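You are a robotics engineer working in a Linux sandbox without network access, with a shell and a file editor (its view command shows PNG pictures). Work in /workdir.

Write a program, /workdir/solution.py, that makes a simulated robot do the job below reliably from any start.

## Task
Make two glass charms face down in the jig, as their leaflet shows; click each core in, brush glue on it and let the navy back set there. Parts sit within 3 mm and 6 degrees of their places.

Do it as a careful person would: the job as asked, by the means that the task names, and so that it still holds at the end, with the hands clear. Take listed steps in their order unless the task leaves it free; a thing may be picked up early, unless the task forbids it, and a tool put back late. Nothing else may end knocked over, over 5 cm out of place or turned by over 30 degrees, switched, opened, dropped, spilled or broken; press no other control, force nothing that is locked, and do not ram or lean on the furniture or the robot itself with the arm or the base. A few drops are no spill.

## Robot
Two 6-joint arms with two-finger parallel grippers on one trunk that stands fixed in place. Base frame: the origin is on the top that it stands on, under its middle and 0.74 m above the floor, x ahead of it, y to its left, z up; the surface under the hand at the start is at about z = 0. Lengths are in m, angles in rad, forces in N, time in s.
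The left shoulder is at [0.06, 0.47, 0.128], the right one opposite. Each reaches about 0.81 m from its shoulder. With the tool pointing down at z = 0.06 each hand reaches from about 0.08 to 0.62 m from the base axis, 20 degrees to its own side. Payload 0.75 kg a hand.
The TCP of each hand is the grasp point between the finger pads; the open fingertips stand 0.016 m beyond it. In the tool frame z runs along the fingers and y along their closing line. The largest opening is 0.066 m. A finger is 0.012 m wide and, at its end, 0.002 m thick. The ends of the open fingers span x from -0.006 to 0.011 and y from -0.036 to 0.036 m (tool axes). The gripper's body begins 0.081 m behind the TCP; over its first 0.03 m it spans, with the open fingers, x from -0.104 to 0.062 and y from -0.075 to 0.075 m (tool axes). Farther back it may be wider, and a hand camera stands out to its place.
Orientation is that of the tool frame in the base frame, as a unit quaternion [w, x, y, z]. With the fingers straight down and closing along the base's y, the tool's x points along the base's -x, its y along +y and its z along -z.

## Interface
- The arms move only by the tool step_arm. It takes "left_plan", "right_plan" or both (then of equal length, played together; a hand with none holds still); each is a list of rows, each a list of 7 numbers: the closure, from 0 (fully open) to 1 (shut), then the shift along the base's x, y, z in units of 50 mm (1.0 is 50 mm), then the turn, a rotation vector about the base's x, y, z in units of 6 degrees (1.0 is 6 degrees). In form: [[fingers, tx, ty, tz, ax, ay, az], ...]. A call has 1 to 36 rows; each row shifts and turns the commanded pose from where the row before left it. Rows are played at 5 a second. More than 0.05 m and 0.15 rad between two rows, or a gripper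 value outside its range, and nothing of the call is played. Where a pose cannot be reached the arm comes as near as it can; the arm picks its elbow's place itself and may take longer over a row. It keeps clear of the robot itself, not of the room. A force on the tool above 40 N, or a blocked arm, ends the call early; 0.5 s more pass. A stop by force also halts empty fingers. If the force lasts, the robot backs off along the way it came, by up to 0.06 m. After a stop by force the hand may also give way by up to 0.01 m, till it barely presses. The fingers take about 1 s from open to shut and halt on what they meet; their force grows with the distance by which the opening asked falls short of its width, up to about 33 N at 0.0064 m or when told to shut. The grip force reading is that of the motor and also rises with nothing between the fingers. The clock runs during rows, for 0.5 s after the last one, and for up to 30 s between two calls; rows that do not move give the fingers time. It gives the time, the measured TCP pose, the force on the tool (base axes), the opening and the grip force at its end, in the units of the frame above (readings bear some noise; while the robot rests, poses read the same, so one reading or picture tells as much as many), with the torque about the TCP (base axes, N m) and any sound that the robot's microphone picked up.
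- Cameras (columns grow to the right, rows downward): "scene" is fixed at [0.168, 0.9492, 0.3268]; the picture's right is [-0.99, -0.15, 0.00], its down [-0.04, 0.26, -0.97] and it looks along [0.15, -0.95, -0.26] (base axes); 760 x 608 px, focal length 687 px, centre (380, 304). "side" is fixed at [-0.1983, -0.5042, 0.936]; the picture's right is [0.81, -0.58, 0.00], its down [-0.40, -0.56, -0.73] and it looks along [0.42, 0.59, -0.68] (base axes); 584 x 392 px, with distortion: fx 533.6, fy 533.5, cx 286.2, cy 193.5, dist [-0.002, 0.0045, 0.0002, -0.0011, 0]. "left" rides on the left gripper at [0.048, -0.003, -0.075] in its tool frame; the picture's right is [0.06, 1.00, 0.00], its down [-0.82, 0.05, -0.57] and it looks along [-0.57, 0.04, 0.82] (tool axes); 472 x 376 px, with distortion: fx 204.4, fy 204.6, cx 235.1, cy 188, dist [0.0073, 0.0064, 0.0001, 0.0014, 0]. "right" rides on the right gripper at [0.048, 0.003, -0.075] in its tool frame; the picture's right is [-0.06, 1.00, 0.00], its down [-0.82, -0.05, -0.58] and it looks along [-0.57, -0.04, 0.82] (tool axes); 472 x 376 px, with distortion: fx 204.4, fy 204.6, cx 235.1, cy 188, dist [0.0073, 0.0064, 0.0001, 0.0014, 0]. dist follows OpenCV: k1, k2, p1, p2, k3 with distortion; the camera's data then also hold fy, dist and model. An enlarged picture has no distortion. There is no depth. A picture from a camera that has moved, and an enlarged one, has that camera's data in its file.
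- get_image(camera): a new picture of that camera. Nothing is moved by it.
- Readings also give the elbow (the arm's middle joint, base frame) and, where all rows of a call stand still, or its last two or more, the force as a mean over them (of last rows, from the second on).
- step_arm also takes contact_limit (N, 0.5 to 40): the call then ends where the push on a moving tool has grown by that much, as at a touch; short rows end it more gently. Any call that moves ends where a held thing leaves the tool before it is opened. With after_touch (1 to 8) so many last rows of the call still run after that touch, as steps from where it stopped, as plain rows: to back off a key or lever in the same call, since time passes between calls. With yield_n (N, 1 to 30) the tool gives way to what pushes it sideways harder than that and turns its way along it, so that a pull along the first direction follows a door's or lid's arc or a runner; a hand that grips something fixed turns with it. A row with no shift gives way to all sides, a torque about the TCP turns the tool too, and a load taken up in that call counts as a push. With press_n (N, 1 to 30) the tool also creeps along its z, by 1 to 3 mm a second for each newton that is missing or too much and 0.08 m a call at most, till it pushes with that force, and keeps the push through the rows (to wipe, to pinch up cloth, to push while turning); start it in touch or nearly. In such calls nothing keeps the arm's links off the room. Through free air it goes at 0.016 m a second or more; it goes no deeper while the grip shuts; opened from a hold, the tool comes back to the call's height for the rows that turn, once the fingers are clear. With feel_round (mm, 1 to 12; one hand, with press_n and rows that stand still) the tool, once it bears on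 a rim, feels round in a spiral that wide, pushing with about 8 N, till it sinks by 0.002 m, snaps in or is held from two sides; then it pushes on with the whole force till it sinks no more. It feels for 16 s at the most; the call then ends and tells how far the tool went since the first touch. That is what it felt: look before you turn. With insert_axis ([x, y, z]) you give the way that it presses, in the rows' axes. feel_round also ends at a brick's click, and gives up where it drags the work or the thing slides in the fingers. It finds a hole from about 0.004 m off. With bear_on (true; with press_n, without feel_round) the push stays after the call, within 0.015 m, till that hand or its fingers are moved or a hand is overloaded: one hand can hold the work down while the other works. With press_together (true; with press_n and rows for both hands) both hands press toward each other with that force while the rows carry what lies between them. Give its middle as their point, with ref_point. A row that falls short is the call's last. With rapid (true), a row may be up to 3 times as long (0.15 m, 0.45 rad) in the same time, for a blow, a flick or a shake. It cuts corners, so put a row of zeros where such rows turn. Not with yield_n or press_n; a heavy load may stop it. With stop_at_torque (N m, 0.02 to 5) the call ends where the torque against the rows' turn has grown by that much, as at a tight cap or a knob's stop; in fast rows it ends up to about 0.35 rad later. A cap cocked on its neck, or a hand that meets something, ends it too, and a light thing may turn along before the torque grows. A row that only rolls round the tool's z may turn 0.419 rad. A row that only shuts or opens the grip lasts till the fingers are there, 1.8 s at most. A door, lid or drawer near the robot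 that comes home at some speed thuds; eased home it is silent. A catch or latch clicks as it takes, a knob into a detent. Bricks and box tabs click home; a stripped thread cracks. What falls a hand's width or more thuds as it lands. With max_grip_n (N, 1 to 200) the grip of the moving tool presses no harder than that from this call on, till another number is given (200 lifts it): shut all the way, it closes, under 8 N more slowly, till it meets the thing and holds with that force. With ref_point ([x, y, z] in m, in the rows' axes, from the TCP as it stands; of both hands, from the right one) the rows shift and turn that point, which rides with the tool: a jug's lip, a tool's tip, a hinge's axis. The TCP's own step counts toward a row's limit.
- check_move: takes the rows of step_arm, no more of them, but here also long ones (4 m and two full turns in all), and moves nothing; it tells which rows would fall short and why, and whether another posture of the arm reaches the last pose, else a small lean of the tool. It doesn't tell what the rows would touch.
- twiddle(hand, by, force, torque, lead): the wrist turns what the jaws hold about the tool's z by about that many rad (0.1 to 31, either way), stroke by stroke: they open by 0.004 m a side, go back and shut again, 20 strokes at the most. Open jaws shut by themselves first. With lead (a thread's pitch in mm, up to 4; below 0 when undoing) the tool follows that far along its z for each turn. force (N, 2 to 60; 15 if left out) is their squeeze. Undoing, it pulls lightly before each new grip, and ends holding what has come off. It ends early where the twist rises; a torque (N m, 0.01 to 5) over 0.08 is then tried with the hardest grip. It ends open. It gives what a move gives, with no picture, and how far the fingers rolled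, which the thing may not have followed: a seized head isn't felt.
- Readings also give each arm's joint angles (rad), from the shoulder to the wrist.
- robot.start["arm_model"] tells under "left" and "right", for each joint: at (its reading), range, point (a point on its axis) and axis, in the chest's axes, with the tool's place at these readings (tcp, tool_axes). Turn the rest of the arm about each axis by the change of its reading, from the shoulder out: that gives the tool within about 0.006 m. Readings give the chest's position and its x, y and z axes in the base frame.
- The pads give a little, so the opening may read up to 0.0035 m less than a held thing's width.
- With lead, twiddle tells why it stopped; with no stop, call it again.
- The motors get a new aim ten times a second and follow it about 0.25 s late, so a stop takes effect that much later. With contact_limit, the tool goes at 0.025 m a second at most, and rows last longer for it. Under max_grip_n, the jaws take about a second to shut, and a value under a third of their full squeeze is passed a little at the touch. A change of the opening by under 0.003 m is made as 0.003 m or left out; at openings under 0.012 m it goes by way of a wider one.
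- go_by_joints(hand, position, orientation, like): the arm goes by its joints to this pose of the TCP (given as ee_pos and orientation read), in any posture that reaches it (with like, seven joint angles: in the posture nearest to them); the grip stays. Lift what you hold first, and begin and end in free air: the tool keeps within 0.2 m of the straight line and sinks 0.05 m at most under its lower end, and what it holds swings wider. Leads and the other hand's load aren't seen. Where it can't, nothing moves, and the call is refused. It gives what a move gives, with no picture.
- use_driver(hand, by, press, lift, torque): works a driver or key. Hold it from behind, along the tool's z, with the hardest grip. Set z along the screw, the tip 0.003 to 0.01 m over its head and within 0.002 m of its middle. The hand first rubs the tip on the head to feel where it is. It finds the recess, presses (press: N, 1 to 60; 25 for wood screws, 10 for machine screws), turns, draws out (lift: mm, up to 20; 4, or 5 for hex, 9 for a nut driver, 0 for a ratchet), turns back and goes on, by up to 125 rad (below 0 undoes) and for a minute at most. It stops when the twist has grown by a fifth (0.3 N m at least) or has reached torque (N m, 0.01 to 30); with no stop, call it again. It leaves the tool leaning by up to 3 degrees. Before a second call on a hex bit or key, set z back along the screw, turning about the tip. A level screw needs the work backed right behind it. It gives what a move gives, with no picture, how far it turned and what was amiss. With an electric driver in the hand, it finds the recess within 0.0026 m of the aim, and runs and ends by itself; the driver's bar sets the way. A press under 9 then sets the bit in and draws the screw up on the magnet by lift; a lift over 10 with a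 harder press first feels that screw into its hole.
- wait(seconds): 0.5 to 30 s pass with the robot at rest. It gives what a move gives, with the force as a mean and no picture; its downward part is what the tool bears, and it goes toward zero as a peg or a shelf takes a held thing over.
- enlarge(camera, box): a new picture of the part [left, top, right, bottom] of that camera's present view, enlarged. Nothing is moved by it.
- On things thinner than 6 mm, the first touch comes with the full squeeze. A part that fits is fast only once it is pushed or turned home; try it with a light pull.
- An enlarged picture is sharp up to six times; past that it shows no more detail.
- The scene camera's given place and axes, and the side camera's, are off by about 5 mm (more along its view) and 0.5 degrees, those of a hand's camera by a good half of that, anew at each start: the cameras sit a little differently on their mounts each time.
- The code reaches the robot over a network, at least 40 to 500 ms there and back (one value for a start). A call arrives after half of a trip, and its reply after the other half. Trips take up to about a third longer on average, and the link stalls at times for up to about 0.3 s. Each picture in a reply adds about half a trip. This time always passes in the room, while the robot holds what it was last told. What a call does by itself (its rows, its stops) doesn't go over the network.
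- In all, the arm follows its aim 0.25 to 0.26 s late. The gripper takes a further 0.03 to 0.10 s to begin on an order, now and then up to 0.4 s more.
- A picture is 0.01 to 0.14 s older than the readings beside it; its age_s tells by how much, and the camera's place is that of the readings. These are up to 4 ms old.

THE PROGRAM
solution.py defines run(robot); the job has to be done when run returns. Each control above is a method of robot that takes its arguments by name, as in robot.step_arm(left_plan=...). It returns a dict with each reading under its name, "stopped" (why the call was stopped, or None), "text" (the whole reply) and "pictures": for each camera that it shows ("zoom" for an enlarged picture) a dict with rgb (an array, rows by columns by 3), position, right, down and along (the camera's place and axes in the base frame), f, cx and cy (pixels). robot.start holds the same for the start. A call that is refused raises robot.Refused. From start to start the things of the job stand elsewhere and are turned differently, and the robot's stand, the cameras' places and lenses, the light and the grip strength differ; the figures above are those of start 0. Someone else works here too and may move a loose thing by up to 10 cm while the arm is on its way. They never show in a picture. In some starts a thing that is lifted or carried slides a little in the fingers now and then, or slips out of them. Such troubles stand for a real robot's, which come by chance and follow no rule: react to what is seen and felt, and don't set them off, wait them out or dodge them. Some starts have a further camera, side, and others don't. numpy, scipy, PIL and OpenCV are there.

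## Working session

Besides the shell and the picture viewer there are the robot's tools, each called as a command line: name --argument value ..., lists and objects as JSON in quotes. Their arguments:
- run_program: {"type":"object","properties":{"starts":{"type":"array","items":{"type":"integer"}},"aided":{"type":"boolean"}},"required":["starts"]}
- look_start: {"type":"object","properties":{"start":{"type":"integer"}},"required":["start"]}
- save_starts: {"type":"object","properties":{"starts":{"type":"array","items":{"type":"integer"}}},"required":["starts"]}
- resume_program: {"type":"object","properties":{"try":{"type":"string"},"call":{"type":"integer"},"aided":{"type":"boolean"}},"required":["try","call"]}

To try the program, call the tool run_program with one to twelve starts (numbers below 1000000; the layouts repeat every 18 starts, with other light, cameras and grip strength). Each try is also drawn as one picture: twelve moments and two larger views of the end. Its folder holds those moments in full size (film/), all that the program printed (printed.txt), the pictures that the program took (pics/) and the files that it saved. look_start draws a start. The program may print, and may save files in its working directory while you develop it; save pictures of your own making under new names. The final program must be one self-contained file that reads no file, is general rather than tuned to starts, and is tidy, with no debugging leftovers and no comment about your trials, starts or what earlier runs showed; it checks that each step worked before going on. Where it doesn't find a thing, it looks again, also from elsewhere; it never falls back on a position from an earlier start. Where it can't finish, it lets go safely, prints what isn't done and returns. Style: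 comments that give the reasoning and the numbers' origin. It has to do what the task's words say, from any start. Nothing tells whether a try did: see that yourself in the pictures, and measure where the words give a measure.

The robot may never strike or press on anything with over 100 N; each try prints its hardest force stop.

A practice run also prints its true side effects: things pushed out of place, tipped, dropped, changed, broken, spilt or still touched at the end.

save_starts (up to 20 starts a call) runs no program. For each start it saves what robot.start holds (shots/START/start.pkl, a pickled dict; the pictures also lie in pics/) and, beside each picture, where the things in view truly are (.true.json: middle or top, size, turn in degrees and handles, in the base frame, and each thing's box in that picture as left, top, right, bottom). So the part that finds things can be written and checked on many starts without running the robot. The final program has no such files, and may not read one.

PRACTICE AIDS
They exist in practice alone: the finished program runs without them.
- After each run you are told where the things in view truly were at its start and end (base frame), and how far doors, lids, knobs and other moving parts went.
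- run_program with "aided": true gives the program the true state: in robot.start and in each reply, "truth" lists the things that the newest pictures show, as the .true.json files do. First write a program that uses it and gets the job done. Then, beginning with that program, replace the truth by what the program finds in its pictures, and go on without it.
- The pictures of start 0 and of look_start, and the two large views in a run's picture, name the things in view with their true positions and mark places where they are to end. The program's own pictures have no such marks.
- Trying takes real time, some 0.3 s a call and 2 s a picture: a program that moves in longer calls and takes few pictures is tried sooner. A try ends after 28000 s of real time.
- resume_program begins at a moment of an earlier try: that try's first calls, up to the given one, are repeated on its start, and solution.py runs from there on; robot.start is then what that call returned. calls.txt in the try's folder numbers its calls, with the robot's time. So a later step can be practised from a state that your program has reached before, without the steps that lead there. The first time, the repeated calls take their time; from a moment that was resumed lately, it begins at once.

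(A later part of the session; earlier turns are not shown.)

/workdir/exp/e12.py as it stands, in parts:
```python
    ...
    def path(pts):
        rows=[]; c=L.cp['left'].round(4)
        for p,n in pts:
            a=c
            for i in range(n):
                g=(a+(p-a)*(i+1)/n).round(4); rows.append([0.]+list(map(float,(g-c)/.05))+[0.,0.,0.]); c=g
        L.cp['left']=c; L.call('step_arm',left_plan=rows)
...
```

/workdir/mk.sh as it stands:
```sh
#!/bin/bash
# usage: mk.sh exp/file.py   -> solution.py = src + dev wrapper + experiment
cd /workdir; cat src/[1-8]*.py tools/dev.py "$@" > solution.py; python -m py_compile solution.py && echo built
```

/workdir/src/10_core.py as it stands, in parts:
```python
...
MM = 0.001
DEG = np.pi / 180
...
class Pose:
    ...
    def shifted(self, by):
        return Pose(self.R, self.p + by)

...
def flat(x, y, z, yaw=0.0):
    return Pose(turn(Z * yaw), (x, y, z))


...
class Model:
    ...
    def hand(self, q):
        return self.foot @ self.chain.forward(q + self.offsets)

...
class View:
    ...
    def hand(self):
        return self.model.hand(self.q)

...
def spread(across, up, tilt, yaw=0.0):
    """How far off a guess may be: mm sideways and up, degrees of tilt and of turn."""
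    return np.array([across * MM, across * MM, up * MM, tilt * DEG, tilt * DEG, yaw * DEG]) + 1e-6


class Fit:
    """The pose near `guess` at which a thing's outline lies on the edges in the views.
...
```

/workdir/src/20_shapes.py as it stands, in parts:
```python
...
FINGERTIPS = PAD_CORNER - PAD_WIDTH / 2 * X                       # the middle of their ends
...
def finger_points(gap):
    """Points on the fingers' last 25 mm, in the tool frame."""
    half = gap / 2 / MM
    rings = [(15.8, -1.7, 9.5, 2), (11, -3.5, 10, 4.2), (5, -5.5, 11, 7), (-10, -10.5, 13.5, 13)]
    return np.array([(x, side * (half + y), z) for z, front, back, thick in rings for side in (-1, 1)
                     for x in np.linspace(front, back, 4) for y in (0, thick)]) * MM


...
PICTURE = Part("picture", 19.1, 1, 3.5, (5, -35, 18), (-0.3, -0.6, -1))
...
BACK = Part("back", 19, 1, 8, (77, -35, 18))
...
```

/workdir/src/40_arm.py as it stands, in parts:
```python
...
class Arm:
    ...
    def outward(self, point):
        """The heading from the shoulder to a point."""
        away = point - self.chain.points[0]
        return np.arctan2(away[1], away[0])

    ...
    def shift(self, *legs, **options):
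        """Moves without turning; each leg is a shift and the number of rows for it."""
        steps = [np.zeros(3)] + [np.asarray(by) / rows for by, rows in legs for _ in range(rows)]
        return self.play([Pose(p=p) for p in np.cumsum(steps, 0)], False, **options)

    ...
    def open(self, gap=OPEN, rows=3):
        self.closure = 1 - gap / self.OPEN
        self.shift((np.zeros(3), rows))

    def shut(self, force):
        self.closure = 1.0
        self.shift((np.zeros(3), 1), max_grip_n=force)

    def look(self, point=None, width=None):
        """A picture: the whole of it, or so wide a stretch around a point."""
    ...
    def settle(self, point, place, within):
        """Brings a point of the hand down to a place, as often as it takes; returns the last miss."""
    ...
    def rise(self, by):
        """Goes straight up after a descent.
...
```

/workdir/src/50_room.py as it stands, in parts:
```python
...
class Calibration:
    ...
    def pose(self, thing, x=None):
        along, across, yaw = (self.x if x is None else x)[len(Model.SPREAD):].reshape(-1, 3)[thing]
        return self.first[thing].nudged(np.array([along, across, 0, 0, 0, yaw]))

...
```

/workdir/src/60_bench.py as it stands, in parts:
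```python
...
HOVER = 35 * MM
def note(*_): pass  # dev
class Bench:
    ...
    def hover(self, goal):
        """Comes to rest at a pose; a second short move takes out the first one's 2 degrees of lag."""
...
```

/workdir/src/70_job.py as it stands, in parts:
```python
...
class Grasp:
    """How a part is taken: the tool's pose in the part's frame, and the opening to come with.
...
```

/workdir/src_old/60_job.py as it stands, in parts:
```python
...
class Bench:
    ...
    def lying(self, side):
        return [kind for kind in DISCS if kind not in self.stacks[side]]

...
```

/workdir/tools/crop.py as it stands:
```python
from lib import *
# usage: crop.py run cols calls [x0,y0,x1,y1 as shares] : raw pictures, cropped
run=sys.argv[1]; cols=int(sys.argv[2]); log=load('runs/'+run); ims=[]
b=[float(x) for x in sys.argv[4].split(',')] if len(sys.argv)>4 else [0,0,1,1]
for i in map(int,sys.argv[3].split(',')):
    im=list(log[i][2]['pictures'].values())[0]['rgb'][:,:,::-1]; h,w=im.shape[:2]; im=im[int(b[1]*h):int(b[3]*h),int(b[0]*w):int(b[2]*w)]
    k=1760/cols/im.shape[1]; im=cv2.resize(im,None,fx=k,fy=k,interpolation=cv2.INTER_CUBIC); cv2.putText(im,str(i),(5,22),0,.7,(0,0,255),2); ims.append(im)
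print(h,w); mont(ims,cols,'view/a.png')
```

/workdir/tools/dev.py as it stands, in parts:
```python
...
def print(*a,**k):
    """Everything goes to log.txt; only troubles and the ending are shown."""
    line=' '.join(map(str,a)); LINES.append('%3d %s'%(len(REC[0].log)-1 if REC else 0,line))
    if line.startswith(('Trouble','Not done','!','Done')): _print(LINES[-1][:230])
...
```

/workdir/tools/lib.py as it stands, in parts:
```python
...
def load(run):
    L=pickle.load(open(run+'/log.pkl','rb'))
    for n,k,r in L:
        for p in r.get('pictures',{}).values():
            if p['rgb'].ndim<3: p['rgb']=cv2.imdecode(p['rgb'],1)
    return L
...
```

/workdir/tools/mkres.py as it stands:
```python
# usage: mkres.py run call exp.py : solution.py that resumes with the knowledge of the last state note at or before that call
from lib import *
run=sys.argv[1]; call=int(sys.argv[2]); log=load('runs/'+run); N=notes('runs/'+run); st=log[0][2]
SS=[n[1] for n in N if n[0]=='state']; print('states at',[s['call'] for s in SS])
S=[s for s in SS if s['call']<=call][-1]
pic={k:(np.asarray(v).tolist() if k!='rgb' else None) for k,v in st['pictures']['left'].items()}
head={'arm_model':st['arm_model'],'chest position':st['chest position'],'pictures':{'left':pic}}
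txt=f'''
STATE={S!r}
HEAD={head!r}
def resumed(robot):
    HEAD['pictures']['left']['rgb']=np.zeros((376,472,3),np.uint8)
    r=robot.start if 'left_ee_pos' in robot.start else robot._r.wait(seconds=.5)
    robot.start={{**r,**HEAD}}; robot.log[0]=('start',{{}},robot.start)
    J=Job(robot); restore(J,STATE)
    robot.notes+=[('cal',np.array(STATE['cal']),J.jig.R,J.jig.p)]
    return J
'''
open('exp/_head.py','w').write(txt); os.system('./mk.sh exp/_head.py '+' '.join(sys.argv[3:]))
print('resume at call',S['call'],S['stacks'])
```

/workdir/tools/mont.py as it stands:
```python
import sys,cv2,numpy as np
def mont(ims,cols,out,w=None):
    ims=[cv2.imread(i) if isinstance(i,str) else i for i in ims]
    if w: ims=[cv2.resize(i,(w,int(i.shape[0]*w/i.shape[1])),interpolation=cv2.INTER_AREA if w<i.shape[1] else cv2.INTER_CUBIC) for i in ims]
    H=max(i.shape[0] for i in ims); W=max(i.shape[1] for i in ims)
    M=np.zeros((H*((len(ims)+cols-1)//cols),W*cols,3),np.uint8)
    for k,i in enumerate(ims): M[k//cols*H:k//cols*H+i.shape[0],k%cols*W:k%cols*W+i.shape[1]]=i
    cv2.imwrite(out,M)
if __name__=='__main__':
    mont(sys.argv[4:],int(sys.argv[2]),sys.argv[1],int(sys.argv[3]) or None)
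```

```bash
cd /workdir && python tools/crop.py 033_start11 3 10,12,14 0.1,0.2,0.9,1; python - <<'EOF'
import sys; sys.path.insert(0,'tools')
from lib import *
log=load('runs/033_start11')
for i in (5,10,12,14,18,23,25,27): print(i,[(t['centre'],t['tilt'],t['yaw'],t['foot_top_z'],t.get('size')) for t in log[i][2]['truth'] if 'navy' in t['name'] and t['centre'][1]>.2])
print(log[13][2]['text'][-500:]); print(np.array(log[13][1]['left_plan']))
EOF
```

```text
376 472
5 [([0.359, 0.267, 0.001], 0, -97.0, [0.0, 0.001], [0.038, 0.038, 0.001])]
10 [([0.359, 0.267, 0.001], 0, -97.0, [0.0, 0.001], [0.038, 0.038, 0.001])]
12 [([0.36, 0.268, 0.001], 0, -93.0, [0.0, 0.001], [0.038, 0.038, 0.001])]
14 [([0.36, 0.268, 0.001], 0, -94.0, [0.0, 0.001], [0.038, 0.038, 0.001])]
18 [([0.36, 0.268, 0.001], 0, -94.0, [0.0, 0.001], [0.038, 0.038, 0.001])]
23 [([0.36, 0.268, 0.001], 0, -94.0, [0.0, 0.001], [0.038, 0.038, 0.001])]
25 [([0.36, 0.269, 0.001], 0, -94.0, [0.0, 0.001], [0.038, 0.038, 0.001])]
27 [([0.36, 0.269, 0.001], 0, -94.0, [0.0, 0.001], [0.038, 0.038, 0.001])]

right_contact_force: [0.4, 0.7, -0.3]
right_ft_torque: [-0.01, 0.01, 0.0]
right_finger_gap: 0.0659
right_gripper_force: 0.1
right_joint angles: [0.0, -0.063, 0.0, 1.724, -0.002, 1.496, -0.003]
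right_elbow: [0.1011, -0.47, 0.4309]
left joints allow a turn about the tool's z of: [3.491, -2.618]
chest position: [-0.0001, 0.0, 0.1281]
chest axes: [[1.0, 0.0, 0.0], [0.0, 1.0, 0.0], [0.0, 0.0, 1.0]]
stopped in row 4 (left hand): the held thing left the tool; the commanded pose is now the measured one
[[ 1.    0.06 -0.04  0.16 -0.11 -0.17  0.  ]
 [ 1.    0.06 -0.04  0.16 -0.11 -0.17  0.  ]
 [ 1.   -0.    0.    0.12 -0.    0.    0.  ]
 [ 1.   -0.01  0.    0.12 -0.    0.    0.  ]
 [ 1.   -0.    0.    0.12 -0.    0.    0.  ]
 [ 1.   -0.    0.    0.12 -0.    0.    0.  ]
 [ 1.   -0.    0.    0.12 -0.    0.    0.  ]
 [ 1.   -0.01  0.    0.12 -0.    0.    0.  ]]
```

View /workdir/view/a.png

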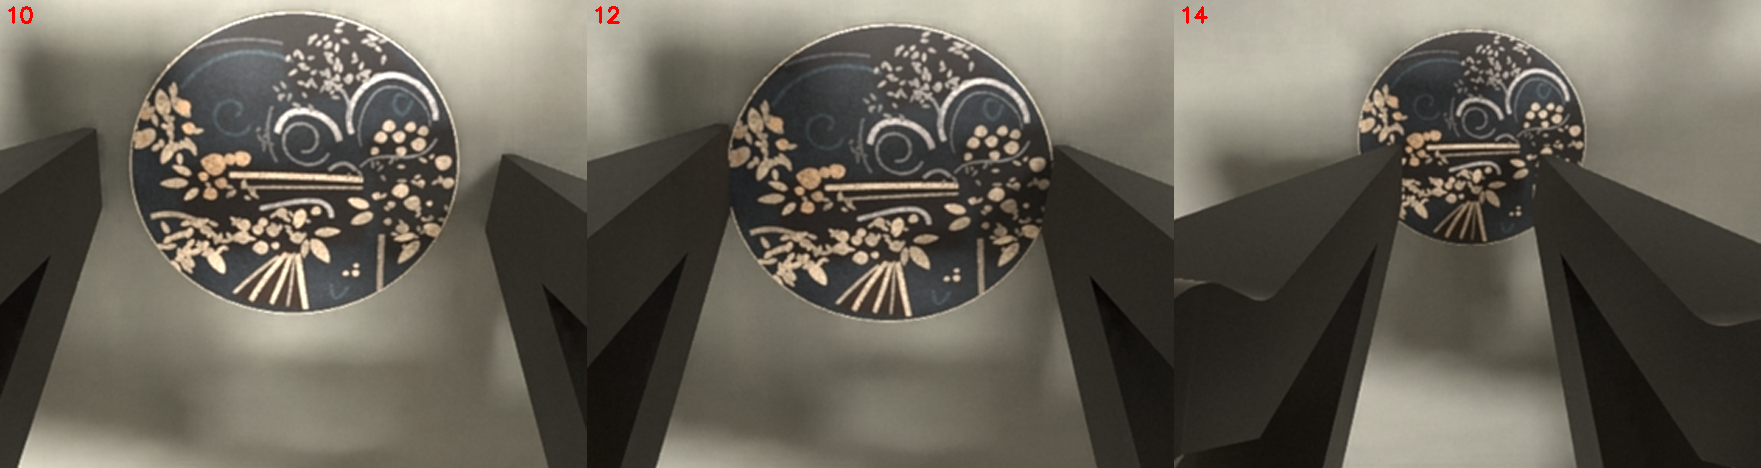

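```bash
cd /workdir && cat > exp/f2.py <<'EOF'
def experiment(robot):
    J=resumed(robot); arm=J.arm; J.held=None; part=BACK; key=(BACK,1); arm.closure=0
    guess=flat(.3675,.2635,0,-7*DEG); J.lying[key]=guess
    def st(): return '(%.1f g%.1f f%.0f)'%((arm.hand@finger_points(arm.gap))[:,2].min()*1e3,arm.gap*1e3,arm.reply['left_contact_force'][2])
    for trial,(force,press,lean) in enumerate(((2,2,0),(4,12,0),(4,3,15),(4,3,-12),(1,6,0))):
        grasp=Grasp(part,arm.outward(guess.p)-guess.yaw+20*DEG,lean*DEG,1*MM,47*MM)
        arm.open(rows=2); J.hover((guess@grasp.tool).shifted(HOVER*Z)); view=arm.look(guess.p,.08)
        fit=Fit([view],part.outline,guess,spread(4,.7,.3)); note('fits',fit); guess=fit.pose
        arm.open(grasp.gap,1)
        arm.settle(grasp.point,flat(*fit.pose.p[:2],2*MM,guess.yaw)@grasp.tool@grasp.point,np.array([1,1,.8])*MM); s='%d %d %d above'%(force,press,lean)+st()
        arm.shift((np.zeros(3),10),press_n=press); s+=' touch'+st()
        arm.shut(force); s+=' shut'+st()
        arm.look(guess.p,.06); note('pic')
        try:
            for k in range(14):
                arm.shift((2*MM*Z,3)); s+=st()
        except Trouble as e: s+=' DROP'+st()
        print('!',s[:115]); print('!   ',s[115:])
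        if arm.gap>.035:
            arm.look(arm.hand@FINGERTIPS,.09); note('pic'); break
        arm.open(rows=1); arm.rise(HOVER)
EOF
python tools/mkres.py 032_start11 400 exp/f2.py
```

```text
built
states at [38, 38, 67, 96, 118, 147, 172, 194, 216, 224, 249, 257, 289, 312, 321, 332]
resume at call 332 {1: 4, -1: 4}
```

resume_program --try "032_start11" --call 356

```text
start 11: the program ran to its end; ended at 1052 s after 91 calls; force stops 0; side effects: none; picture: runs/034_start11/film.png
truly, at the start (base frame, m): brass bezel middle [0.248, 0.277, 0.004], turned -47.0 degrees; glass cabochon middle [0.247, 0.465, 0.018], turned -100.0 degrees; picture disc middle [0.313, 0.382, 0.019], turned -100.0 degrees; navy card back middle [0.383, 0.369, 0.019], turned -100.0 degrees; brass bezel middle [0.385, 0.131, 0.004], turned 32.0 degrees; glass cabochon middle [0.241, -0.089, 0.018], turned -90.0 degrees; picture disc middle [0.321, -0.02, 0.019], turned -90.0 degrees; navy card back middle [0.393, -0.02, 0.019], turned -90.0 degrees; inked core middle [0.325, 0.451, 0.02], turned -100.0 degrees; inked core middle [0.321, -0.09, 0.02], turned -90.0 degrees; album page middle [0.375, -0.463, 0.017], turned -90.0 degrees; album page middle [0.375, -0.551, 0.017], turned -90.0 degrees; album front cover middle [0.375, -0.375, 0.018], turned -90.0 degrees; album leaflet middle [0.559, -0.375, 0.133], turned -90.0 degrees; page board middle [0.375, -0.375, 0.008], turned -90.0 degrees; nut board middle [0.245, -0.525, 0.004], turned -90.0 degrees
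truly, at the end (base frame, m): brass bezel middle [0.294, 0.2, 0.024], turned -88.0 degrees; navy card back middle [0.36, 0.271, 0.001], turned -93.0 degrees; brass bezel middle [0.295, 0.123, 0.024], turned -78.0 degrees; navy card back middle [0.394, -0.019, 0.019], turned -90.0 degrees; inked core middle [0.285, 0.2, 0.026], turned -91.0 degrees; inked core middle [0.285, 0.121, 0.026], turned -86.0 degrees; left layer board middle [0.314, 0.417, 0.009], turned -100.0 degrees; sample charm middle [0.398, 0.437, 0.014], turned -100.0 degrees; album page middle [0.375, -0.463, 0.017], turned -90.0 degrees; album page middle [0.375, -0.551, 0.017], turned -90.0 degrees; album front cover middle [0.375, -0.375, 0.018], turned -90.0 degrees; album leaflet middle [0.559, -0.375, 0.133], turned -90.0 degrees; page board middle [0.375, -0.375, 0.008], turned -90.0 degrees; charm leaflet middle [0.554, 0.107, 0.133], turned -88.0 degrees; nut board middle [0.245, -0.525, 0.004], turned -90.0 degrees; album page middle [0.375, -0.287, 0.017], turned -90.0 degrees
 17 ! 2 2 0 above(2.5 g46.6 f5) touch(0.1 g46.6 f4) shut(0.0 g37.4 f6)(0.0 g37.4 f3)(0.3 g37.4 f0)(0.1 g37.4 f-2)(-0.0 g3
 17 !    7.4 f-3)(0.2 g37.4 f-3) DROP(1.4 g19.1 f0)
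 36 ! 4 12 0 above(1.2 g46.6 f5) touch(0.4 g46.6 f21) shut(0.4 g38.0 f24)(0.3 g38.0 f20)(0.3 g37.2 f8)(0.4 g37.2 f4)(0.4 
 36 !    g37.4 f2)(0.4 g37.2 f1)(0.7 g35.9 f-0) DROP(1.0 g31.3 f0)
 54 ! 4 3 15 above(2.1 g48.1 f5) touch(0.1 g48.1 f8) shut(0.2 g37.4 f8)(0.2 g37.4 f4)(0.5 g37.4 f1)(0.2 g37.4 f-1)(-0.1 g
 54 !    37.4 f-4)(0.1 g37.4 f-4) DROP(1.2 g15.5 f2)
 71 ! 4 3 -12 above(2.1 g48.3 f6) touch(0.3 g48.1 f6) shut(0.3 g47.0 f12)(0.3 g46.8 f8)(1.0 g37.4 f3)(1.0 g37.2 f0) DROP(
 71 !    1.5 g30.0 f0)
 89 ! 1 6 0 above(1.8 g48.1 f5) touch(0.4 g48.1 f17) shut(0.3 g45.6 f18)(0.3 g45.6 f14)(0.3 g45.4 f9)(0.3 g41.8 f4)(0.4 g
 89 !    37.4 f-0)(0.6 g37.4 f-0) DROP(1.3 g19.3 f0)
```

```bash
cd /workdir && cat > exp/f3.py <<'EOF'
def experiment(robot):
    J=resumed(robot); arm=J.arm; part=PICTURE; key=(part,1); guess=J.lying[key]
    low=lambda:(arm.hand@finger_points(arm.gap))[:,2].min()
    def st(): return '(%.1f g%.1f f%.0f)'%(low()*1e3,arm.gap*1e3,arm.reply['left_contact_force'][2])
    top=None
    for depth in (1.3,1.0,.7,.5):
        grasp=Grasp(part,arm.outward(guess.p)-guess.yaw,0,1*MM,47*MM)
        arm.open(rows=2); J.hover((guess@grasp.tool).shifted(HOVER*Z)); view=arm.look(guess.p,.08)
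        fit=Fit([view],part.outline,guess,spread(4,.7,.3)); note('fits',fit); guess=fit.pose
        if top is None:
            arm.open(16*MM,4); arm.settle(FINGERTIPS,guess.p+3*MM*Z,np.ones(3)*MM); arm.shift((np.zeros(3),10),press_n=2); top=low(); print('! top',st(),guess.p*1e3); arm.rise(HOVER)
        arm.open(grasp.gap,3)
        arm.settle(FINGERTIPS,np.r_[guess.p[:2],top-depth*MM],np.array([1.3,1.3,.15])*MM); s='%.1f at'%depth+st()
        arm.shut(4); s+=' shut'+st(); z=low()
        try:
            arm.rise(20*MM); s+=' up'+st(); arm.shift((np.zeros(3),15)); s+=st()
            arm.settle(FINGERTIPS,np.r_[guess.p[:2],z+1.5*MM],np.array([1,1,.8])*MM); s+=' down'+st()
        except Trouble as e: s+=' DROP'+st()
        print('!',s)
        arm.open(47*MM,3); arm.rise(HOVER)
EOF
python tools/mkres.py 032_start11 147 exp/f3.py
```

```text
built
states at [38, 38, 67, 96, 118, 147, 172, 194, 216, 224, 249, 257, 289, 312, 321, 332]
resume at call 147 {1: 2, -1: 2}
```

resume_program --try "032_start11" --call 147

```text
start 11: the program ran to its end; ended at 541 s after 59 calls; force stops 0; side effects: none; picture: runs/035_start11/film.png
truly, at the start (base frame, m): brass bezel middle [0.248, 0.277, 0.004], turned -47.0 degrees; glass cabochon middle [0.247, 0.465, 0.018], turned -100.0 degrees; picture disc middle [0.313, 0.382, 0.019], turned -100.0 degrees; navy card back middle [0.383, 0.369, 0.019], turned -100.0 degrees; brass bezel middle [0.385, 0.131, 0.004], turned 32.0 degrees; glass cabochon middle [0.241, -0.089, 0.018], turned -90.0 degrees; picture disc middle [0.321, -0.02, 0.019], turned -90.0 degrees; navy card back middle [0.393, -0.02, 0.019], turned -90.0 degrees; inked core middle [0.325, 0.451, 0.02], turned -100.0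 degrees; inked core middle [0.321, -0.09, 0.02], turned -90.0 degrees; album page middle [0.375, -0.463, 0.017], turned -90.0 degrees; album page middle [0.375, -0.551, 0.017], turned -90.0 degrees; album front cover middle [0.375, -0.375, 0.018], turned -90.0 degrees; album leaflet middle [0.559, -0.375, 0.133], turned -90.0 degrees; page board middle [0.375, -0.375, 0.008], turned -90.0 degrees; nut board middle [0.245, -0.525, 0.004], turned -90.0 degrees
truly, at the end (base frame, m): brass bezel middle [0.294, 0.201, 0.024], turned -88.0 degrees; glass cabochon middle [0.285, 0.2, 0.02], turned -92.0 degrees; picture disc middle [0.313, 0.383, 0.019], turned -100.0 degrees; navy card back middle [0.383, 0.369, 0.019], turned -100.0 degrees; brass bezel middle [0.294, 0.121, 0.024], turned -91.0 degrees; glass cabochon middle [0.285, 0.121, 0.02], turned -89.0 degrees; picture disc middle [0.321, -0.02, 0.019], turned -90.0 degrees; navy card back middle [0.393, -0.02, 0.019], turned -90.0 degrees; inked core middle [0.325, 0.451, 0.02], turned -100.0 degrees; inked core middle [0.321, -0.09, 0.02], turned -90.0 degrees; left layer board middle [0.314, 0.417, 0.009], turned -100.0 degrees; sample charm middle [0.398, 0.437, 0.014], turned -100.0 degrees; album page middle [0.375, -0.463, 0.017], turned -90.0 degrees; album page middle [0.375, -0.551, 0.017], turned -90.0 degrees; album front cover middle [0.375, -0.375, 0.018], turned -90.0 degrees; album leaflet middle [0.559, -0.375, 0.133], turned -90.0 degrees
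  9 ! top (19.6 g14.9 f6) [322.43 379.02  19.23]
 21 ! 1.3 at(18.0 g47.0 f6) shut(17.8 g37.2 f4) up(39.6 g37.2 f-9)(41.0 g37.2 f-7) down(19.3 g37.2 f5)
 36 ! 1.0 at(18.5 g48.3 f7) shut(17.7 g37.2 f8) up(38.8 g37.2 f-8)(40.1 g37.2 f-7) down(19.0 g37.2 f6)
 59 ! ^^^^^^^^^^^^^^^^^^^^^^^^^^^^^^
  File "solution.py", line 901, in settle
    raise Trouble("the hand doesn't come to rest at its place")
<run_path>.Trouble: the hand doesn't come to rest at its place
```

```bash
cd /workdir && ls && wc -l src/*.py tools/*.py exp/*.py && cat mk.sh && cat exp/all.py
```

```text
__pycache__
exp
mk.sh
pics
runs
shots
solution.py
src
src_old
start0
tools
view
   378 src/10_core.py
   201 src/20_shapes.py
   176 src/30_find.py
   168 src/40_arm.py
    79 src/50_room.py
   298 src/60_bench.py
   470 src/70_job.py
    48 tools/cal1.py
    45 tools/cal2.py
     8 tools/calls.py
     8 tools/crop.py
    54 tools/dev.py
    58 tools/dims.py
     5 tools/ed.py
    14 tools/held.py
     9 tools/jl.py
    48 tools/kin.py
    46 tools/lib.py
    68 tools/meas.py
    20 tools/mkres.py
    10 tools/mont.py
    11 tools/over.py
     8 tools/path.py
    20 tools/rnd.py
    23 tools/rnd2.py
    14 tools/see.py
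     9 tools/still.py
    15 tools/t1.py
    32 tools/t10.py
    28 tools/t11.py
    22 tools/t12.py
    12 tools/t13.py
     7 tools/t14.py
    10 tools/t15.py
    19 tools/t16.py
     9 tools/t17.py
    15 tools/t18.py
    16 tools/t19.py
    15 tools/t2.py
    30 tools/t20.py
    16 tools/t21.py
    13 tools/t22.py
    15 tools/t23.py
    17 tools/t24.py
    21 tools/t25.py
    10 tools/t26.py
    16 tools/t27.py
    17 tools/t28.py
    17 tools/t29.py
     8 tools/t3.py
     9 tools/t30.py
    26 tools/t31.py
    18 tools/t32.py
     9 tools/t33.py
    13 tools/t4.py
    10 tools/t5.py
    15 tools/t6.py
    17 tools/t7.py
    10 tools/t8.py
    16 tools/t9.py
    23 tools/tq.py
    11 tools/truth.py
    10 exp/_head.py
     5 exp/all.py
     9 exp/b1.py
    23 exp/b2.py
     6 exp/b3.py
     9 exp/b4.py
     3 exp/b5.py
    42 exp/base.py
    11 exp/c1.py
    25 exp/e1.py
    28 exp/e10.py
    23 exp/e11.py
    30 exp/e12.py
    13 exp/e2.py
    28 exp/e3.py
    15 exp/e4.py
    17 exp/e5.py
    33 exp/e6.py
    23 exp/e7.py
    34 exp/e8.py
    17 exp/e9.py
    18 exp/f1.py
    21 exp/f2.py
    20 exp/f3.py
    85 exp/p1.py
    13 exp/p2.py
    12 exp/p3.py
     9 exp/p4.py
     6 exp/shear.py
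  3441 total
#!/bin/bash
# usage: mk.sh exp/file.py   -> solution.py = src + dev wrapper + experiment
cd /workdir; cat src/[1-8]*.py tools/dev.py "$@" > solution.py; python -m py_compile solution.py && echo built
def experiment(robot):
    J=Job(robot)
    for name,step,*a in J.steps():
        J.persist(step,*a); note('state',J)
    print('Done',round(J.arm.reply['time']))
```

```bash
cd /workdir && cat src/70_job.py | head -420
```

```text
# ---------------------------------------------------------------- the job

class Grasp:
    """How a part is taken: the tool's pose in the part's frame, and the opening to come with.

    The pads' lowest corner reaches `depth` below the part's top.
    """

    def __init__(self, part, yaw, lean, depth, gap):
        R, over = pointing(yaw, lean), max(depth - part.height / 2, min(depth, 2 * MM) / 2)
        self.point, self.gap = grip_point(lean, over), gap
        self.tool = Pose(R, (part.height - depth + over) * Z - R @ self.point)


class Job(Bench):
    """The leaflet's steps."""
    TRIES = 6

    def __init__(self, robot):
        super().__init__(robot)
        self.held = None          # the held part with its side, and its pose in the tool frame
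        self.taken_at = None      # the hand's pose when it took what it holds

    def steps(self):
        """Each step is done for both charms before the next, as on the leaflet."""
        steps = [("finding the things", self.prepare)]
        for part in (BEZEL, GLASS, PICTURE, CORE, BACK):
            if part is BACK:
                steps += [(f"gluing the {SIDE_NAMES[side]} core", self.glue, side) for side in SIDES]
                steps.append(("putting the brush back", self.return_brush))
            for side in SIDES:
                steps.append((f"laying the {SIDE_NAMES[side]} {part.name}", self.add, part, side))
                if part is CORE:
                    steps.append((f"clicking the {SIDE_NAMES[side]} core in", self.click, side))
        return steps + [("letting the glue set", self.let_set)]

    def persist(self, step, *arguments):
        """Does a step; after a trouble it finds its bearings again and starts the step anew."""
        trouble = None
        for _ in range(self.TRIES):
            try:
                if trouble:
                    self.recover(trouble)
                return step(*arguments)
            except Lost:
                raise
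            except Trouble as error:
                trouble = error
                print(f"Trouble: {trouble}.")
                note("trouble", self)  # dev
                if isinstance(trouble, Dropped):
                    self.note_drop()
        raise trouble

    def note_drop(self):
        if self.held:
            key, pose = self.held
            pose = self.arm.hand @ pose
            self.lying[key] = flat(*pose.p[:2], 0, pose.yaw)
            self.unsure.add(key)
        self.held = self.brush = None

    def recover(self, trouble):
        if not (self.held or self.brush) and self.arm.closure == 1:
            self.arm.open(min(self.arm.gap + 8 * MM, self.arm.OPEN), 1)
        if self.arm.hand.p[2] < 0.07:
            self.arm.rise(HOVER)
        if isinstance(trouble, Missing):
            self.find_boards_again()

    # -------- taking a part

    def choose(self, part, side, pose):
        """The easiest grasp that works both where the part lies and over its nest, or None."""
        here, there = self.obstacles(but=(part, side)), self.obstacles(but=(part, side))
        if clearance(here, (pose @ part.points) + 2 * MM * Z) < 0.5 * MM:
            return None     # it lies under something
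        if part is BEZEL:
            here.append(Block(pose @ flat(31 * MM, 0, 0), (5, 0), 7, 8))    # its tab
            depths = np.array([5, 3.5]) * MM
        else:
            depths = [part.height / 2 + 2 * MM]
        width, nest = 2 * part.radius, self.nest(side)
        for elbow in (0.9, 0.7):
            for level_depth in depths:
                for yaw, lean in self.orientations(nest.p):
                    # Leaning pads end in a corner, off which a thin disc would roll.
                    depth = level_depth + 4 * MM * abs(np.sin(lean)) * (part is not BEZEL)
                    place = nest.shifted((2 * MM if part is BEZEL else BEZEL_HEIGHT + 1 * MM + depth - part.height) * Z)
                    for spare in (13 * MM, 7 * MM):
                        grasp = Grasp(part, yaw - nest.yaw, lean, depth, width + spare)
                        if (self.possible(pose @ grasp.tool, grasp.gap, here, 1.5 * MM, elbow)
                                and self.possible(place @ grasp.tool, width + 6 * MM, there, 0.7 * MM, elbow)):
                            return grasp
        return None

    def fingertip_pose(self, places, obstacles, margin):
        """An orientation in which the shut fingers can get to all these places, or None."""
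        for yaw, lean in self.orientations(places[0]):
            R = pointing(yaw, lean)
            tip = grip_point(lean, 0) if lean else FINGERTIPS
            if all(self.possible(Pose(R, place - R @ tip), 0, obstacles, margin) for place in places):
                return R, tip
        return None

    def pull_clear(self, side):
        """Draws a bezel that can't be taken where it lies to a free place, with a fingertip inside it."""
        arm, pose = self.arm, self.lying[BEZEL, side]
        fixtures, obstacles = self.fixtures(), self.obstacles(but=(BEZEL, side))
        level = 8 * MM * (pose.p[2] - BEZEL_RADIUS * np.sin(pose.slant) > 4 * MM)    # a board's mat, or the table
        start, ring = np.r_[pose.p[:2], level], BEZEL_RADIUS * spokes(24)
        pulls = []
        for distance in np.arange(25, 101, 15) * MM:
            for direction in spokes(32):
                end = flat(*(start + distance * direction), pose.yaw)
                swept = np.linspace(start + 5 * MM * direction, end.p, 8)[:, None] + ring + 10 * MM * Z
                # The round bezel slides off what it only grazes. It has to end on the same level.
                graze = max(1 * MM - clearance(fixtures, swept), 0)
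                if (graze < 4 * MM and clearance(obstacles, end @ (BEZEL.points * [1.1, 1.1, 0.5] + 4 * MM * Z)) > 2 * MM
                        and max(clearance(fixtures, point) for point in end @ (0.6 * ring[::3])) < 1 * MM):
                    pulls.append((distance + 15 * graze, distance, direction, end))
        for _, distance, direction, end in sorted(pulls, key=lambda pull: pull[0]):
            # The fingers cross the bezel's hole before they meet its wall, at half its height.
            way = np.linspace(start, end.p + 14 * MM * direction, int(distance / (7 * MM)) + 3) + 4 * MM * Z
            tool = self.fingertip_pose(way, obstacles, 1.5 * MM)
            if tool is None or self.choose(BEZEL, side, end) is None:
                continue
            R, tip = tool
            print("  pull", distance, direction, "lean", round(180 - Pose(R).slant / DEG))  # dev
            arm.shut(10)
            self.hover(Pose(R, way[0] + HOVER * Z - R @ tip))
            arm.settle(tip, way[0], np.array([3, 3, 1]) * MM)
            self.unsure.add((BEZEL, side))
            # Short legs, each from where the last one truly ended, keep the fingertips off the ground.
            for place in way[1:]:
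                arm.shift((place - arm.hand @ tip, 3))
                print("   at", (arm.hand @ tip - place) * 1e3)  # dev
            reached = arm.hand @ tip - 14 * MM * direction
            print("  pulled", (arm.hand @ tip - way[-1]) * 1e3)  # dev
            self.lying[BEZEL, side] = flat(*reached[:2], level, pose.yaw)
            arm.shift((-8 * MM * direction, 2))
            arm.rise(HOVER)
            return self.find_boards_again()     # a board is easily drawn along
        raise Lost(f"the {SIDE_NAMES[side]} bezel can't be reached")

    def fetch(self, part, side):
        arm, key = self.arm, (part, side)
        for _ in range(3):
            if key in self.unsure:
                self.search(part, side)
            guess = self.lying[key]
            grasp = self.choose(part, side, guess)
            if grasp or part is not BEZEL:
                break
            self.pull_clear(side)
        if grasp is None:
            raise Lost(f"the {SIDE_NAMES[side]} {part.name} can't be taken where it lies")
        if arm.closure:
            arm.open(rows=2)
        self.hover((guess @ grasp.tool).shifted(HOVER * Z))
        view = arm.look(guess.p, 0.08)
        fit = Fit([view], part.outline, guess, spread(2.5, 0.7, 0.7))
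        note("fits", fit)  # dev
        print(part.name, side, (fit.pose.p - guess.p) * 1e3, round(fit.support, 2), "yaw", round(np.arctan2(-grasp.tool.R[0, 1], grasp.tool.R[1, 1]) / DEG), "lean", round(-np.arcsin(grasp.tool.R[2, 0]) / DEG), np.array(features(view, fit.pose, part.height)))  # dev
        self.unsure.add(key)
        if fit.support < 0.68:
            raise Trouble(f"the {SIDE_NAMES[side]} {part.name} isn't where it was")
        if part is BACK and self.flowers is None:
            self.flowers = read_print(view, fit.pose)
        self.lying[key] = fit.pose
        arm.open(grasp.gap, 1)
        miss = arm.settle(grasp.point, fit.pose @ grasp.tool @ grasp.point, np.array([1, 1, 0.6]) * MM)
        arm.shut(part.force)
        # The pads give by about 1 mm.
        if not -3 * MM < arm.gap - 2 * part.radius < 1 * MM:
            raise Trouble(f"the fingers didn't close on the {part.name}")
        held = arm.hand.inverse() @ self.lying.pop(key)
        held.p[1] = 0       # the fingers centre it
        self.held, self.taken_at = (key, held), arm.hand
        arm.rise(HOVER)
        note("pick", miss)  # dev

    # -------- laying it

    def fit_held(self, view):
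        """The held part's pose in a picture, or None. It can slide and rock between the pads, but not across them."""
        (part, side), held = self.held
        hand = self.arm.hand
        fit, wide = (Fit([view], part.outline, hand @ held, np.array(
            [slide * MM, 0.15 * MM, 0.7 * slide * MM, 0.3 * DEG, rock * DEG, 1e-6]), hand.R, part.contrast)
            for slide, rock in ((1.2, 2), (4, 10)))
        if wide.support > fit.support + 0.1:
            fit = wide
        new = hand.inverse() @ fit.pose
        note("held", (new.p - held.p), turn_between(held.R, new.R), fit.support)  # dev
        note("fits", fit)  # dev
        if fit.support < 0.4:
            raise Trouble(f"the {part.name} isn't seen between the fingers")
        # What is seen through the glass can pass for its edge, so a poor fit isn't believed.
        if fit.support < (0.77 if part is GLASS else 0.65):
            return None
        self.held = ((part, side), new)
        return fit.pose

    def sight_nest(self, view, side):
        """Where a picture shows a nest, or the bezel on it. This takes out the arm's last errors."""
        jig = Fit([view], lambda eye: jig_outline(eye, not self.stacks[side]), self.jig, spread(0.8, 0.6, 0))
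        if jig.support < 0.55:
            note("fits", jig)  # dev
            raise Trouble("the jig isn't seen clearly")
        nest = self.nest(side, jig.pose)
        if not self.stacks[side]:
            return nest
        bezel = Fit([view], rim_outline, nest, spread(0.6, 0, 0))
        note("nest", jig.pose.p - self.jig.p, jig.support, nest.inverse() @ bezel.pose.p, bezel.support)  # dev
        return bezel.pose

    def aim(self, part, side):
        """Hovers beside the nest, where one picture shows both it and the held part."""
        arm, nest = self.arm, self.nest(side)
        # Each further look has something else behind the part.
        for beside in np.array([0, 15, -15]) * MM:
            tool = nest @ self.held[1].inverse()
            ahead = unit(tool.R[:, 0] * [-1, -1, 0])
            self.hover(tool.shifted(40 * MM * Z + 30 * MM * ahead + beside * np.cross(Z, ahead)))
            view = arm.look(nest @ (20 * MM * Z) + 12 * MM * ahead, 0.1)
            seen, place = self.fit_held(view), self.sight_nest(view, side)
            if seen is None:
                continue
            # A round thing can roll as the fingers close. A bezel's tab needs a wider picture.
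            pose = self.find_turn(part, [arm.look(seen.p, 0.1) if part is BEZEL else view], seen) or seen
            if part is BEZEL: note("pic")  # dev
            if part in (BEZEL, BACK): print("  tab", round(wrap(pose.yaw - seen.yaw) / DEG))  # dev
            self.held = (self.held[0], arm.hand.inverse() @ pose)
            if np.linalg.norm(turn_between(pose.R, place.R)) < 3 * DEG:
                break
        return place

    def lay(self, part, side):
        arm, place = self.arm, self.aim(part, side)
        middle = self.held[1].p
        if part is BEZEL:
            # It is centred just over the pins and then lowered between them.
            miss = arm.settle(middle, place.p + 6.5 * MM * Z, np.array([0.55, 0.55, 1]) * MM)
            arm.shift((-4 * MM * Z, 8))
        else:
            # The fingertips stay just over the bezel, whose mouth catches a disc within 1.1 mm.
            under = -((finger_points(arm.gap) - middle) @ arm.hand.R[2]).min()
            miss = arm.settle(middle, place.p + (BEZEL_HEIGHT + 1.8 * MM + max(under, 0)) * Z,
                              np.array([0.45, 0.45, 1]) * MM)
        note("lay", miss)  # dev
        arm.open(2 * part.radius + 7 * MM, 1)
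        self.unsure.discard(self.held[0])
        self.held = None
        self.stacks[side].append(part)
        arm.rise(HOVER)

    def take_back(self, part, side, why):
        """Counts a part that was laid as a loose one again."""
        self.stacks[side].pop()
        self.lying[part, side] = self.nest(side)
        self.unsure.add((part, side))
        raise Trouble(f"the {SIDE_NAMES[side]} {part.name} {why}")

    def inspect_bezel(self, side):
        nest = self.nest(side)
        view = self.look_at(nest.p + 5 * MM * Z, 0.09)
        fit = Fit([view], BEZEL.outline, nest, spread(1.5, 1, 3))
        note("fits", fit)  # dev
        pose = self.find_turn(BEZEL, [view], fit.pose)
        note("inspect", "bezel", side, fit.pose.R, fit.pose.p, wrap((pose or nest).yaw - nest.yaw), fit.support)  # dev
        print("   bezel at", (nest.inverse() @ fit.pose.p) * 1e3, round(fit.pose.slant / DEG))  # dev
        # Resting on a pin it would slant by 8 degrees.
        if fit.support < 0.65 or pose is None or pose.slant > 4.5 * DEG or np.linalg.norm(pose.p - nest.p) > 3 * MM:
            self.take_back(BEZEL, side, "isn't down between the pins")
        if abs(wrap(pose.yaw - nest.yaw)) > 3.5 * DEG:
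            self.take_back(BEZEL, side, "lies askew")

    def inspect_disc(self, disc, side):
        """Looks whether a disc lies level in the bezel's middle; if not, draws it there."""
        view = self.look_at(self.nest(side).p + 5 * MM * Z, 0.09)
        bezel, seat = self.sight_nest(view, side), Pose(p=disc.seat * Z)
        seated = Fit([view], disc.in_bezel(seat), bezel, spread(0.6 + (disc is BACK), 0, 0))
        note("fits", seated)  # dev
        pose, support, twist = seated.pose @ seat, seated.support, 0
        if disc is BACK:
            turned = self.find_turn(BACK, [view], pose)
            support, twist = bool(turned), wrap(bezel.yaw - (turned or bezel).yaw)
        else:
            # The other way in which it can lie is with one edge up on the bezel's rim.
            rise = (BEZEL_HEIGHT + disc.dome / 3 - disc.seat) / 2
            for high in spokes(12):
                hung = Pose(turn(np.cross(high, Z) * rise / disc.radius), seat.p + rise * Z + 1.8 * MM * high)
                fit = Fit([view], disc.in_bezel(hung), bezel, spread(0.4, 0.3, 0))
                if fit.support > max(support, seated.support + 0.05):
                    pose, support = fit.pose @ hung, fit.support
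        off = (pose.p - bezel.p) * [1, 1, 0]
        note("inspect", disc.name, side, bezel.R, bezel.p, twist, support)  # dev
        print("   disc at", off * 1e3, round(pose.slant / DEG), round(seated.support, 2))  # dev
        if support < 0.5:
            self.take_back(disc, side, "isn't in the bezel")
        # The bezel leaves the others 1.1 mm of play; the back lies on top and may be 3 mm off.
        if pose.slant > 2 * DEG or np.linalg.norm(off) > (2.2 if disc is BACK else 1.3) * MM or abs(twist) > 4 * DEG:
            self.slide(pose @ (disc.height * Z), -off if disc is BACK else -5 * MM * unit(off), twist)
            raise Trouble(f"the {SIDE_NAMES[side]} {disc.name} didn't lie right")

    def slide(self, top, by, twist):
        """Sets both fingertips lightly on a disc's top and shifts or turns it."""
        arm, start = self.arm, top - by / 2 + 3 * MM * Z
        R, tip = self.fingertip_pose([start], self.obstacles(), 1 * MM)
        arm.open(18 * MM, 4)
        self.hover(Pose(R, start + 20 * MM * Z - R @ tip))
        arm.settle(tip, start, np.ones(3) * 1.2 * MM)
        arm.shift((np.zeros(3), 6), press_n=2)
        first = arm.hand
        print("  slide from", (arm.hand @ tip - top) * 1e3, "by", by * 1e3, round(twist / DEG))  # dev
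        # The joints first give by some millimetres, so it goes on till the readings show the move.
        for _ in range(6):
            left = by - (arm.hand @ tip - first @ tip) * [1, 1, 0]
            angle = twist - turn_between(first.R, arm.hand.R)[2]
            if np.linalg.norm(left) < 0.7 * MM and abs(angle) < 1 * DEG:
                break
            arm.play([flat(*(share * left), share * angle) for share in np.linspace(0, 1, 5)], press_n=2)
            print("   slid", (arm.hand @ tip - first @ tip) * 1e3, round(turn_between(first.R, arm.hand.R)[2] / DEG, 1))  # dev
        arm.rise(HOVER)

    def add(self, part, side):
        if part not in self.stacks[side]:
            if not self.held:
                self.fetch(part, side)
            self.lay(part, side)
        if part is BEZEL:
            self.inspect_bezel(side)
        else:
            self.inspect_disc(part, side)

    def click(self, side):
        """Presses the core's middle with the shut fingers, harder and harder, till it snaps in."""
        arm, top = self.arm, self.nest(side) @ ((CORE.seat + CORE.height) * Z)
        R, tip = self.fingertip_pose([top + 2 * MM * Z], self.obstacles(), 1 * MM)
        arm.shut(30)
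        self.hover(Pose(R, top + 20 * MM * Z - R @ tip))
        arm.settle(tip, top + 2 * MM * Z, np.ones(3) * 1.5 * MM)
        snaps = arm.snaps
        for force in (5, 10, 18, 24, 30):
            arm.shift((np.zeros(3), 5), press_n=force)
            if arm.snaps > snaps:
                break
        print("  click", force, (arm.hand @ tip - top) * 1e3)  # dev
        arm.shift((50 * MM * Z, 4))
        if arm.snaps == snaps:
            raise Trouble(f"the {SIDE_NAMES[side]} core didn't click")

    # -------- the glue

    def sight_holder(self, width):
        guess = self.boards[-1] @ BRUSH_ON_BOARD
        view = self.arm.look(guess @ (55 * MM * Z), width)
        holder = Fit([view], holder_outline, guess, spread(2.5, 0.5, 0.2))
        print("  holder", (holder.pose.p - guess.p) * 1e3, round(holder.support, 2))  # dev
        if holder.support < 0.55:
            note("fits", holder)  # dev
            raise Missing("the brush's holder isn't where it was")
        return view, holder.pose

    def sight_standing_brush(self):
        view, holder = self.sight_holder(0.135)
        brush = Fit([view], standing_brush_outline, holder, spread(0.7, 0.3, 2))
        note("fits", brush)  # dev
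        print("  standing", round(brush.support, 2), round(brush.pose.slant / DEG))  # dev
        if brush.support < 0.55:
            raise Trouble("the brush isn't in its holder")
        return brush.pose

    def take_brush(self):
        """The brush is held like a pen, at 30 degrees to the fingers, so that the camera sees its tip."""
        arm, holder = self.arm, self.boards[-1] @ BRUSH_ON_BOARD
        R = pointing(arm.outward(holder.p), 30 * DEG)
        point, ahead = np.array([3, 0, 4]) * MM, unit(R[:, 2] * [1, 1, 0])
        arm.open(50 * MM, 2)
        self.hover(Pose(R, holder @ (95 * MM * Z) - R @ point - 40 * MM * ahead))
        brush = self.sight_standing_brush()
        arm.shift((40 * MM * ahead, 4))
        arm.settle(point, brush @ (BRUSH_GRIP * Z), np.ones(3) * 1.5 * MM)
        arm.shut(20)
        if not -3 * MM < arm.gap - 2 * BRUSH_RADIUS < 1 * MM:
            raise Trouble("the fingers didn't close on the brush")
        self.brush, self.taken_at = arm.hand.inverse() @ brush, arm.hand
        self.brush.p[1] = 0
        arm.rise(50 * MM)

    def fit_brush(self, view):
        """Finds the held brush in a picture: it can slide along itself and rock between the pads."""
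        hand, grip = self.arm.hand, Pose(p=BRUSH_GRIP * Z)
        guess = hand @ self.brush @ grip
        along = guess.R[:, 2]
        across = unit(np.cross(hand.R[:, 1], along))
        axes = np.stack([across, np.cross(along, across), along], 1)
        for slide, rock in ((1.5, 2), (5, 8)):
            fit = Fit([view], lambda eye: held_brush_outline(grip @ eye).placed(grip.inverse()), guess,
                      np.array([0.3 * slide * MM, 0.15 * MM, slide * MM, 0.3 * DEG, rock * DEG, 1e-6]), axes)
            if fit.support > 0.7:
                break
        new = hand.inverse() @ fit.pose @ grip.inverse()
        print("  brush tip moved", (new @ (BRUSH_TIP * Z) - self.brush @ (BRUSH_TIP * Z)) * 1e3, round(fit.support, 2))  # dev
        note("fits", fit)  # dev
        if fit.support < 0.5:
            raise Trouble("the brush isn't seen between the fingers")
        self.brush = new

    def glue(self, side):
        """Three strokes across the core, well inside its edge; the glue shows as white on gold."""
        if self.brush is None:
            self.take_brush()
        arm, core = self.arm, self.nest(side) @ (BACK.seat * Z)
        heading = arm.outward(core)
        away, sideways, _ = turn(Z * heading).T
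        R = pointing(heading, 27 * DEG)
```

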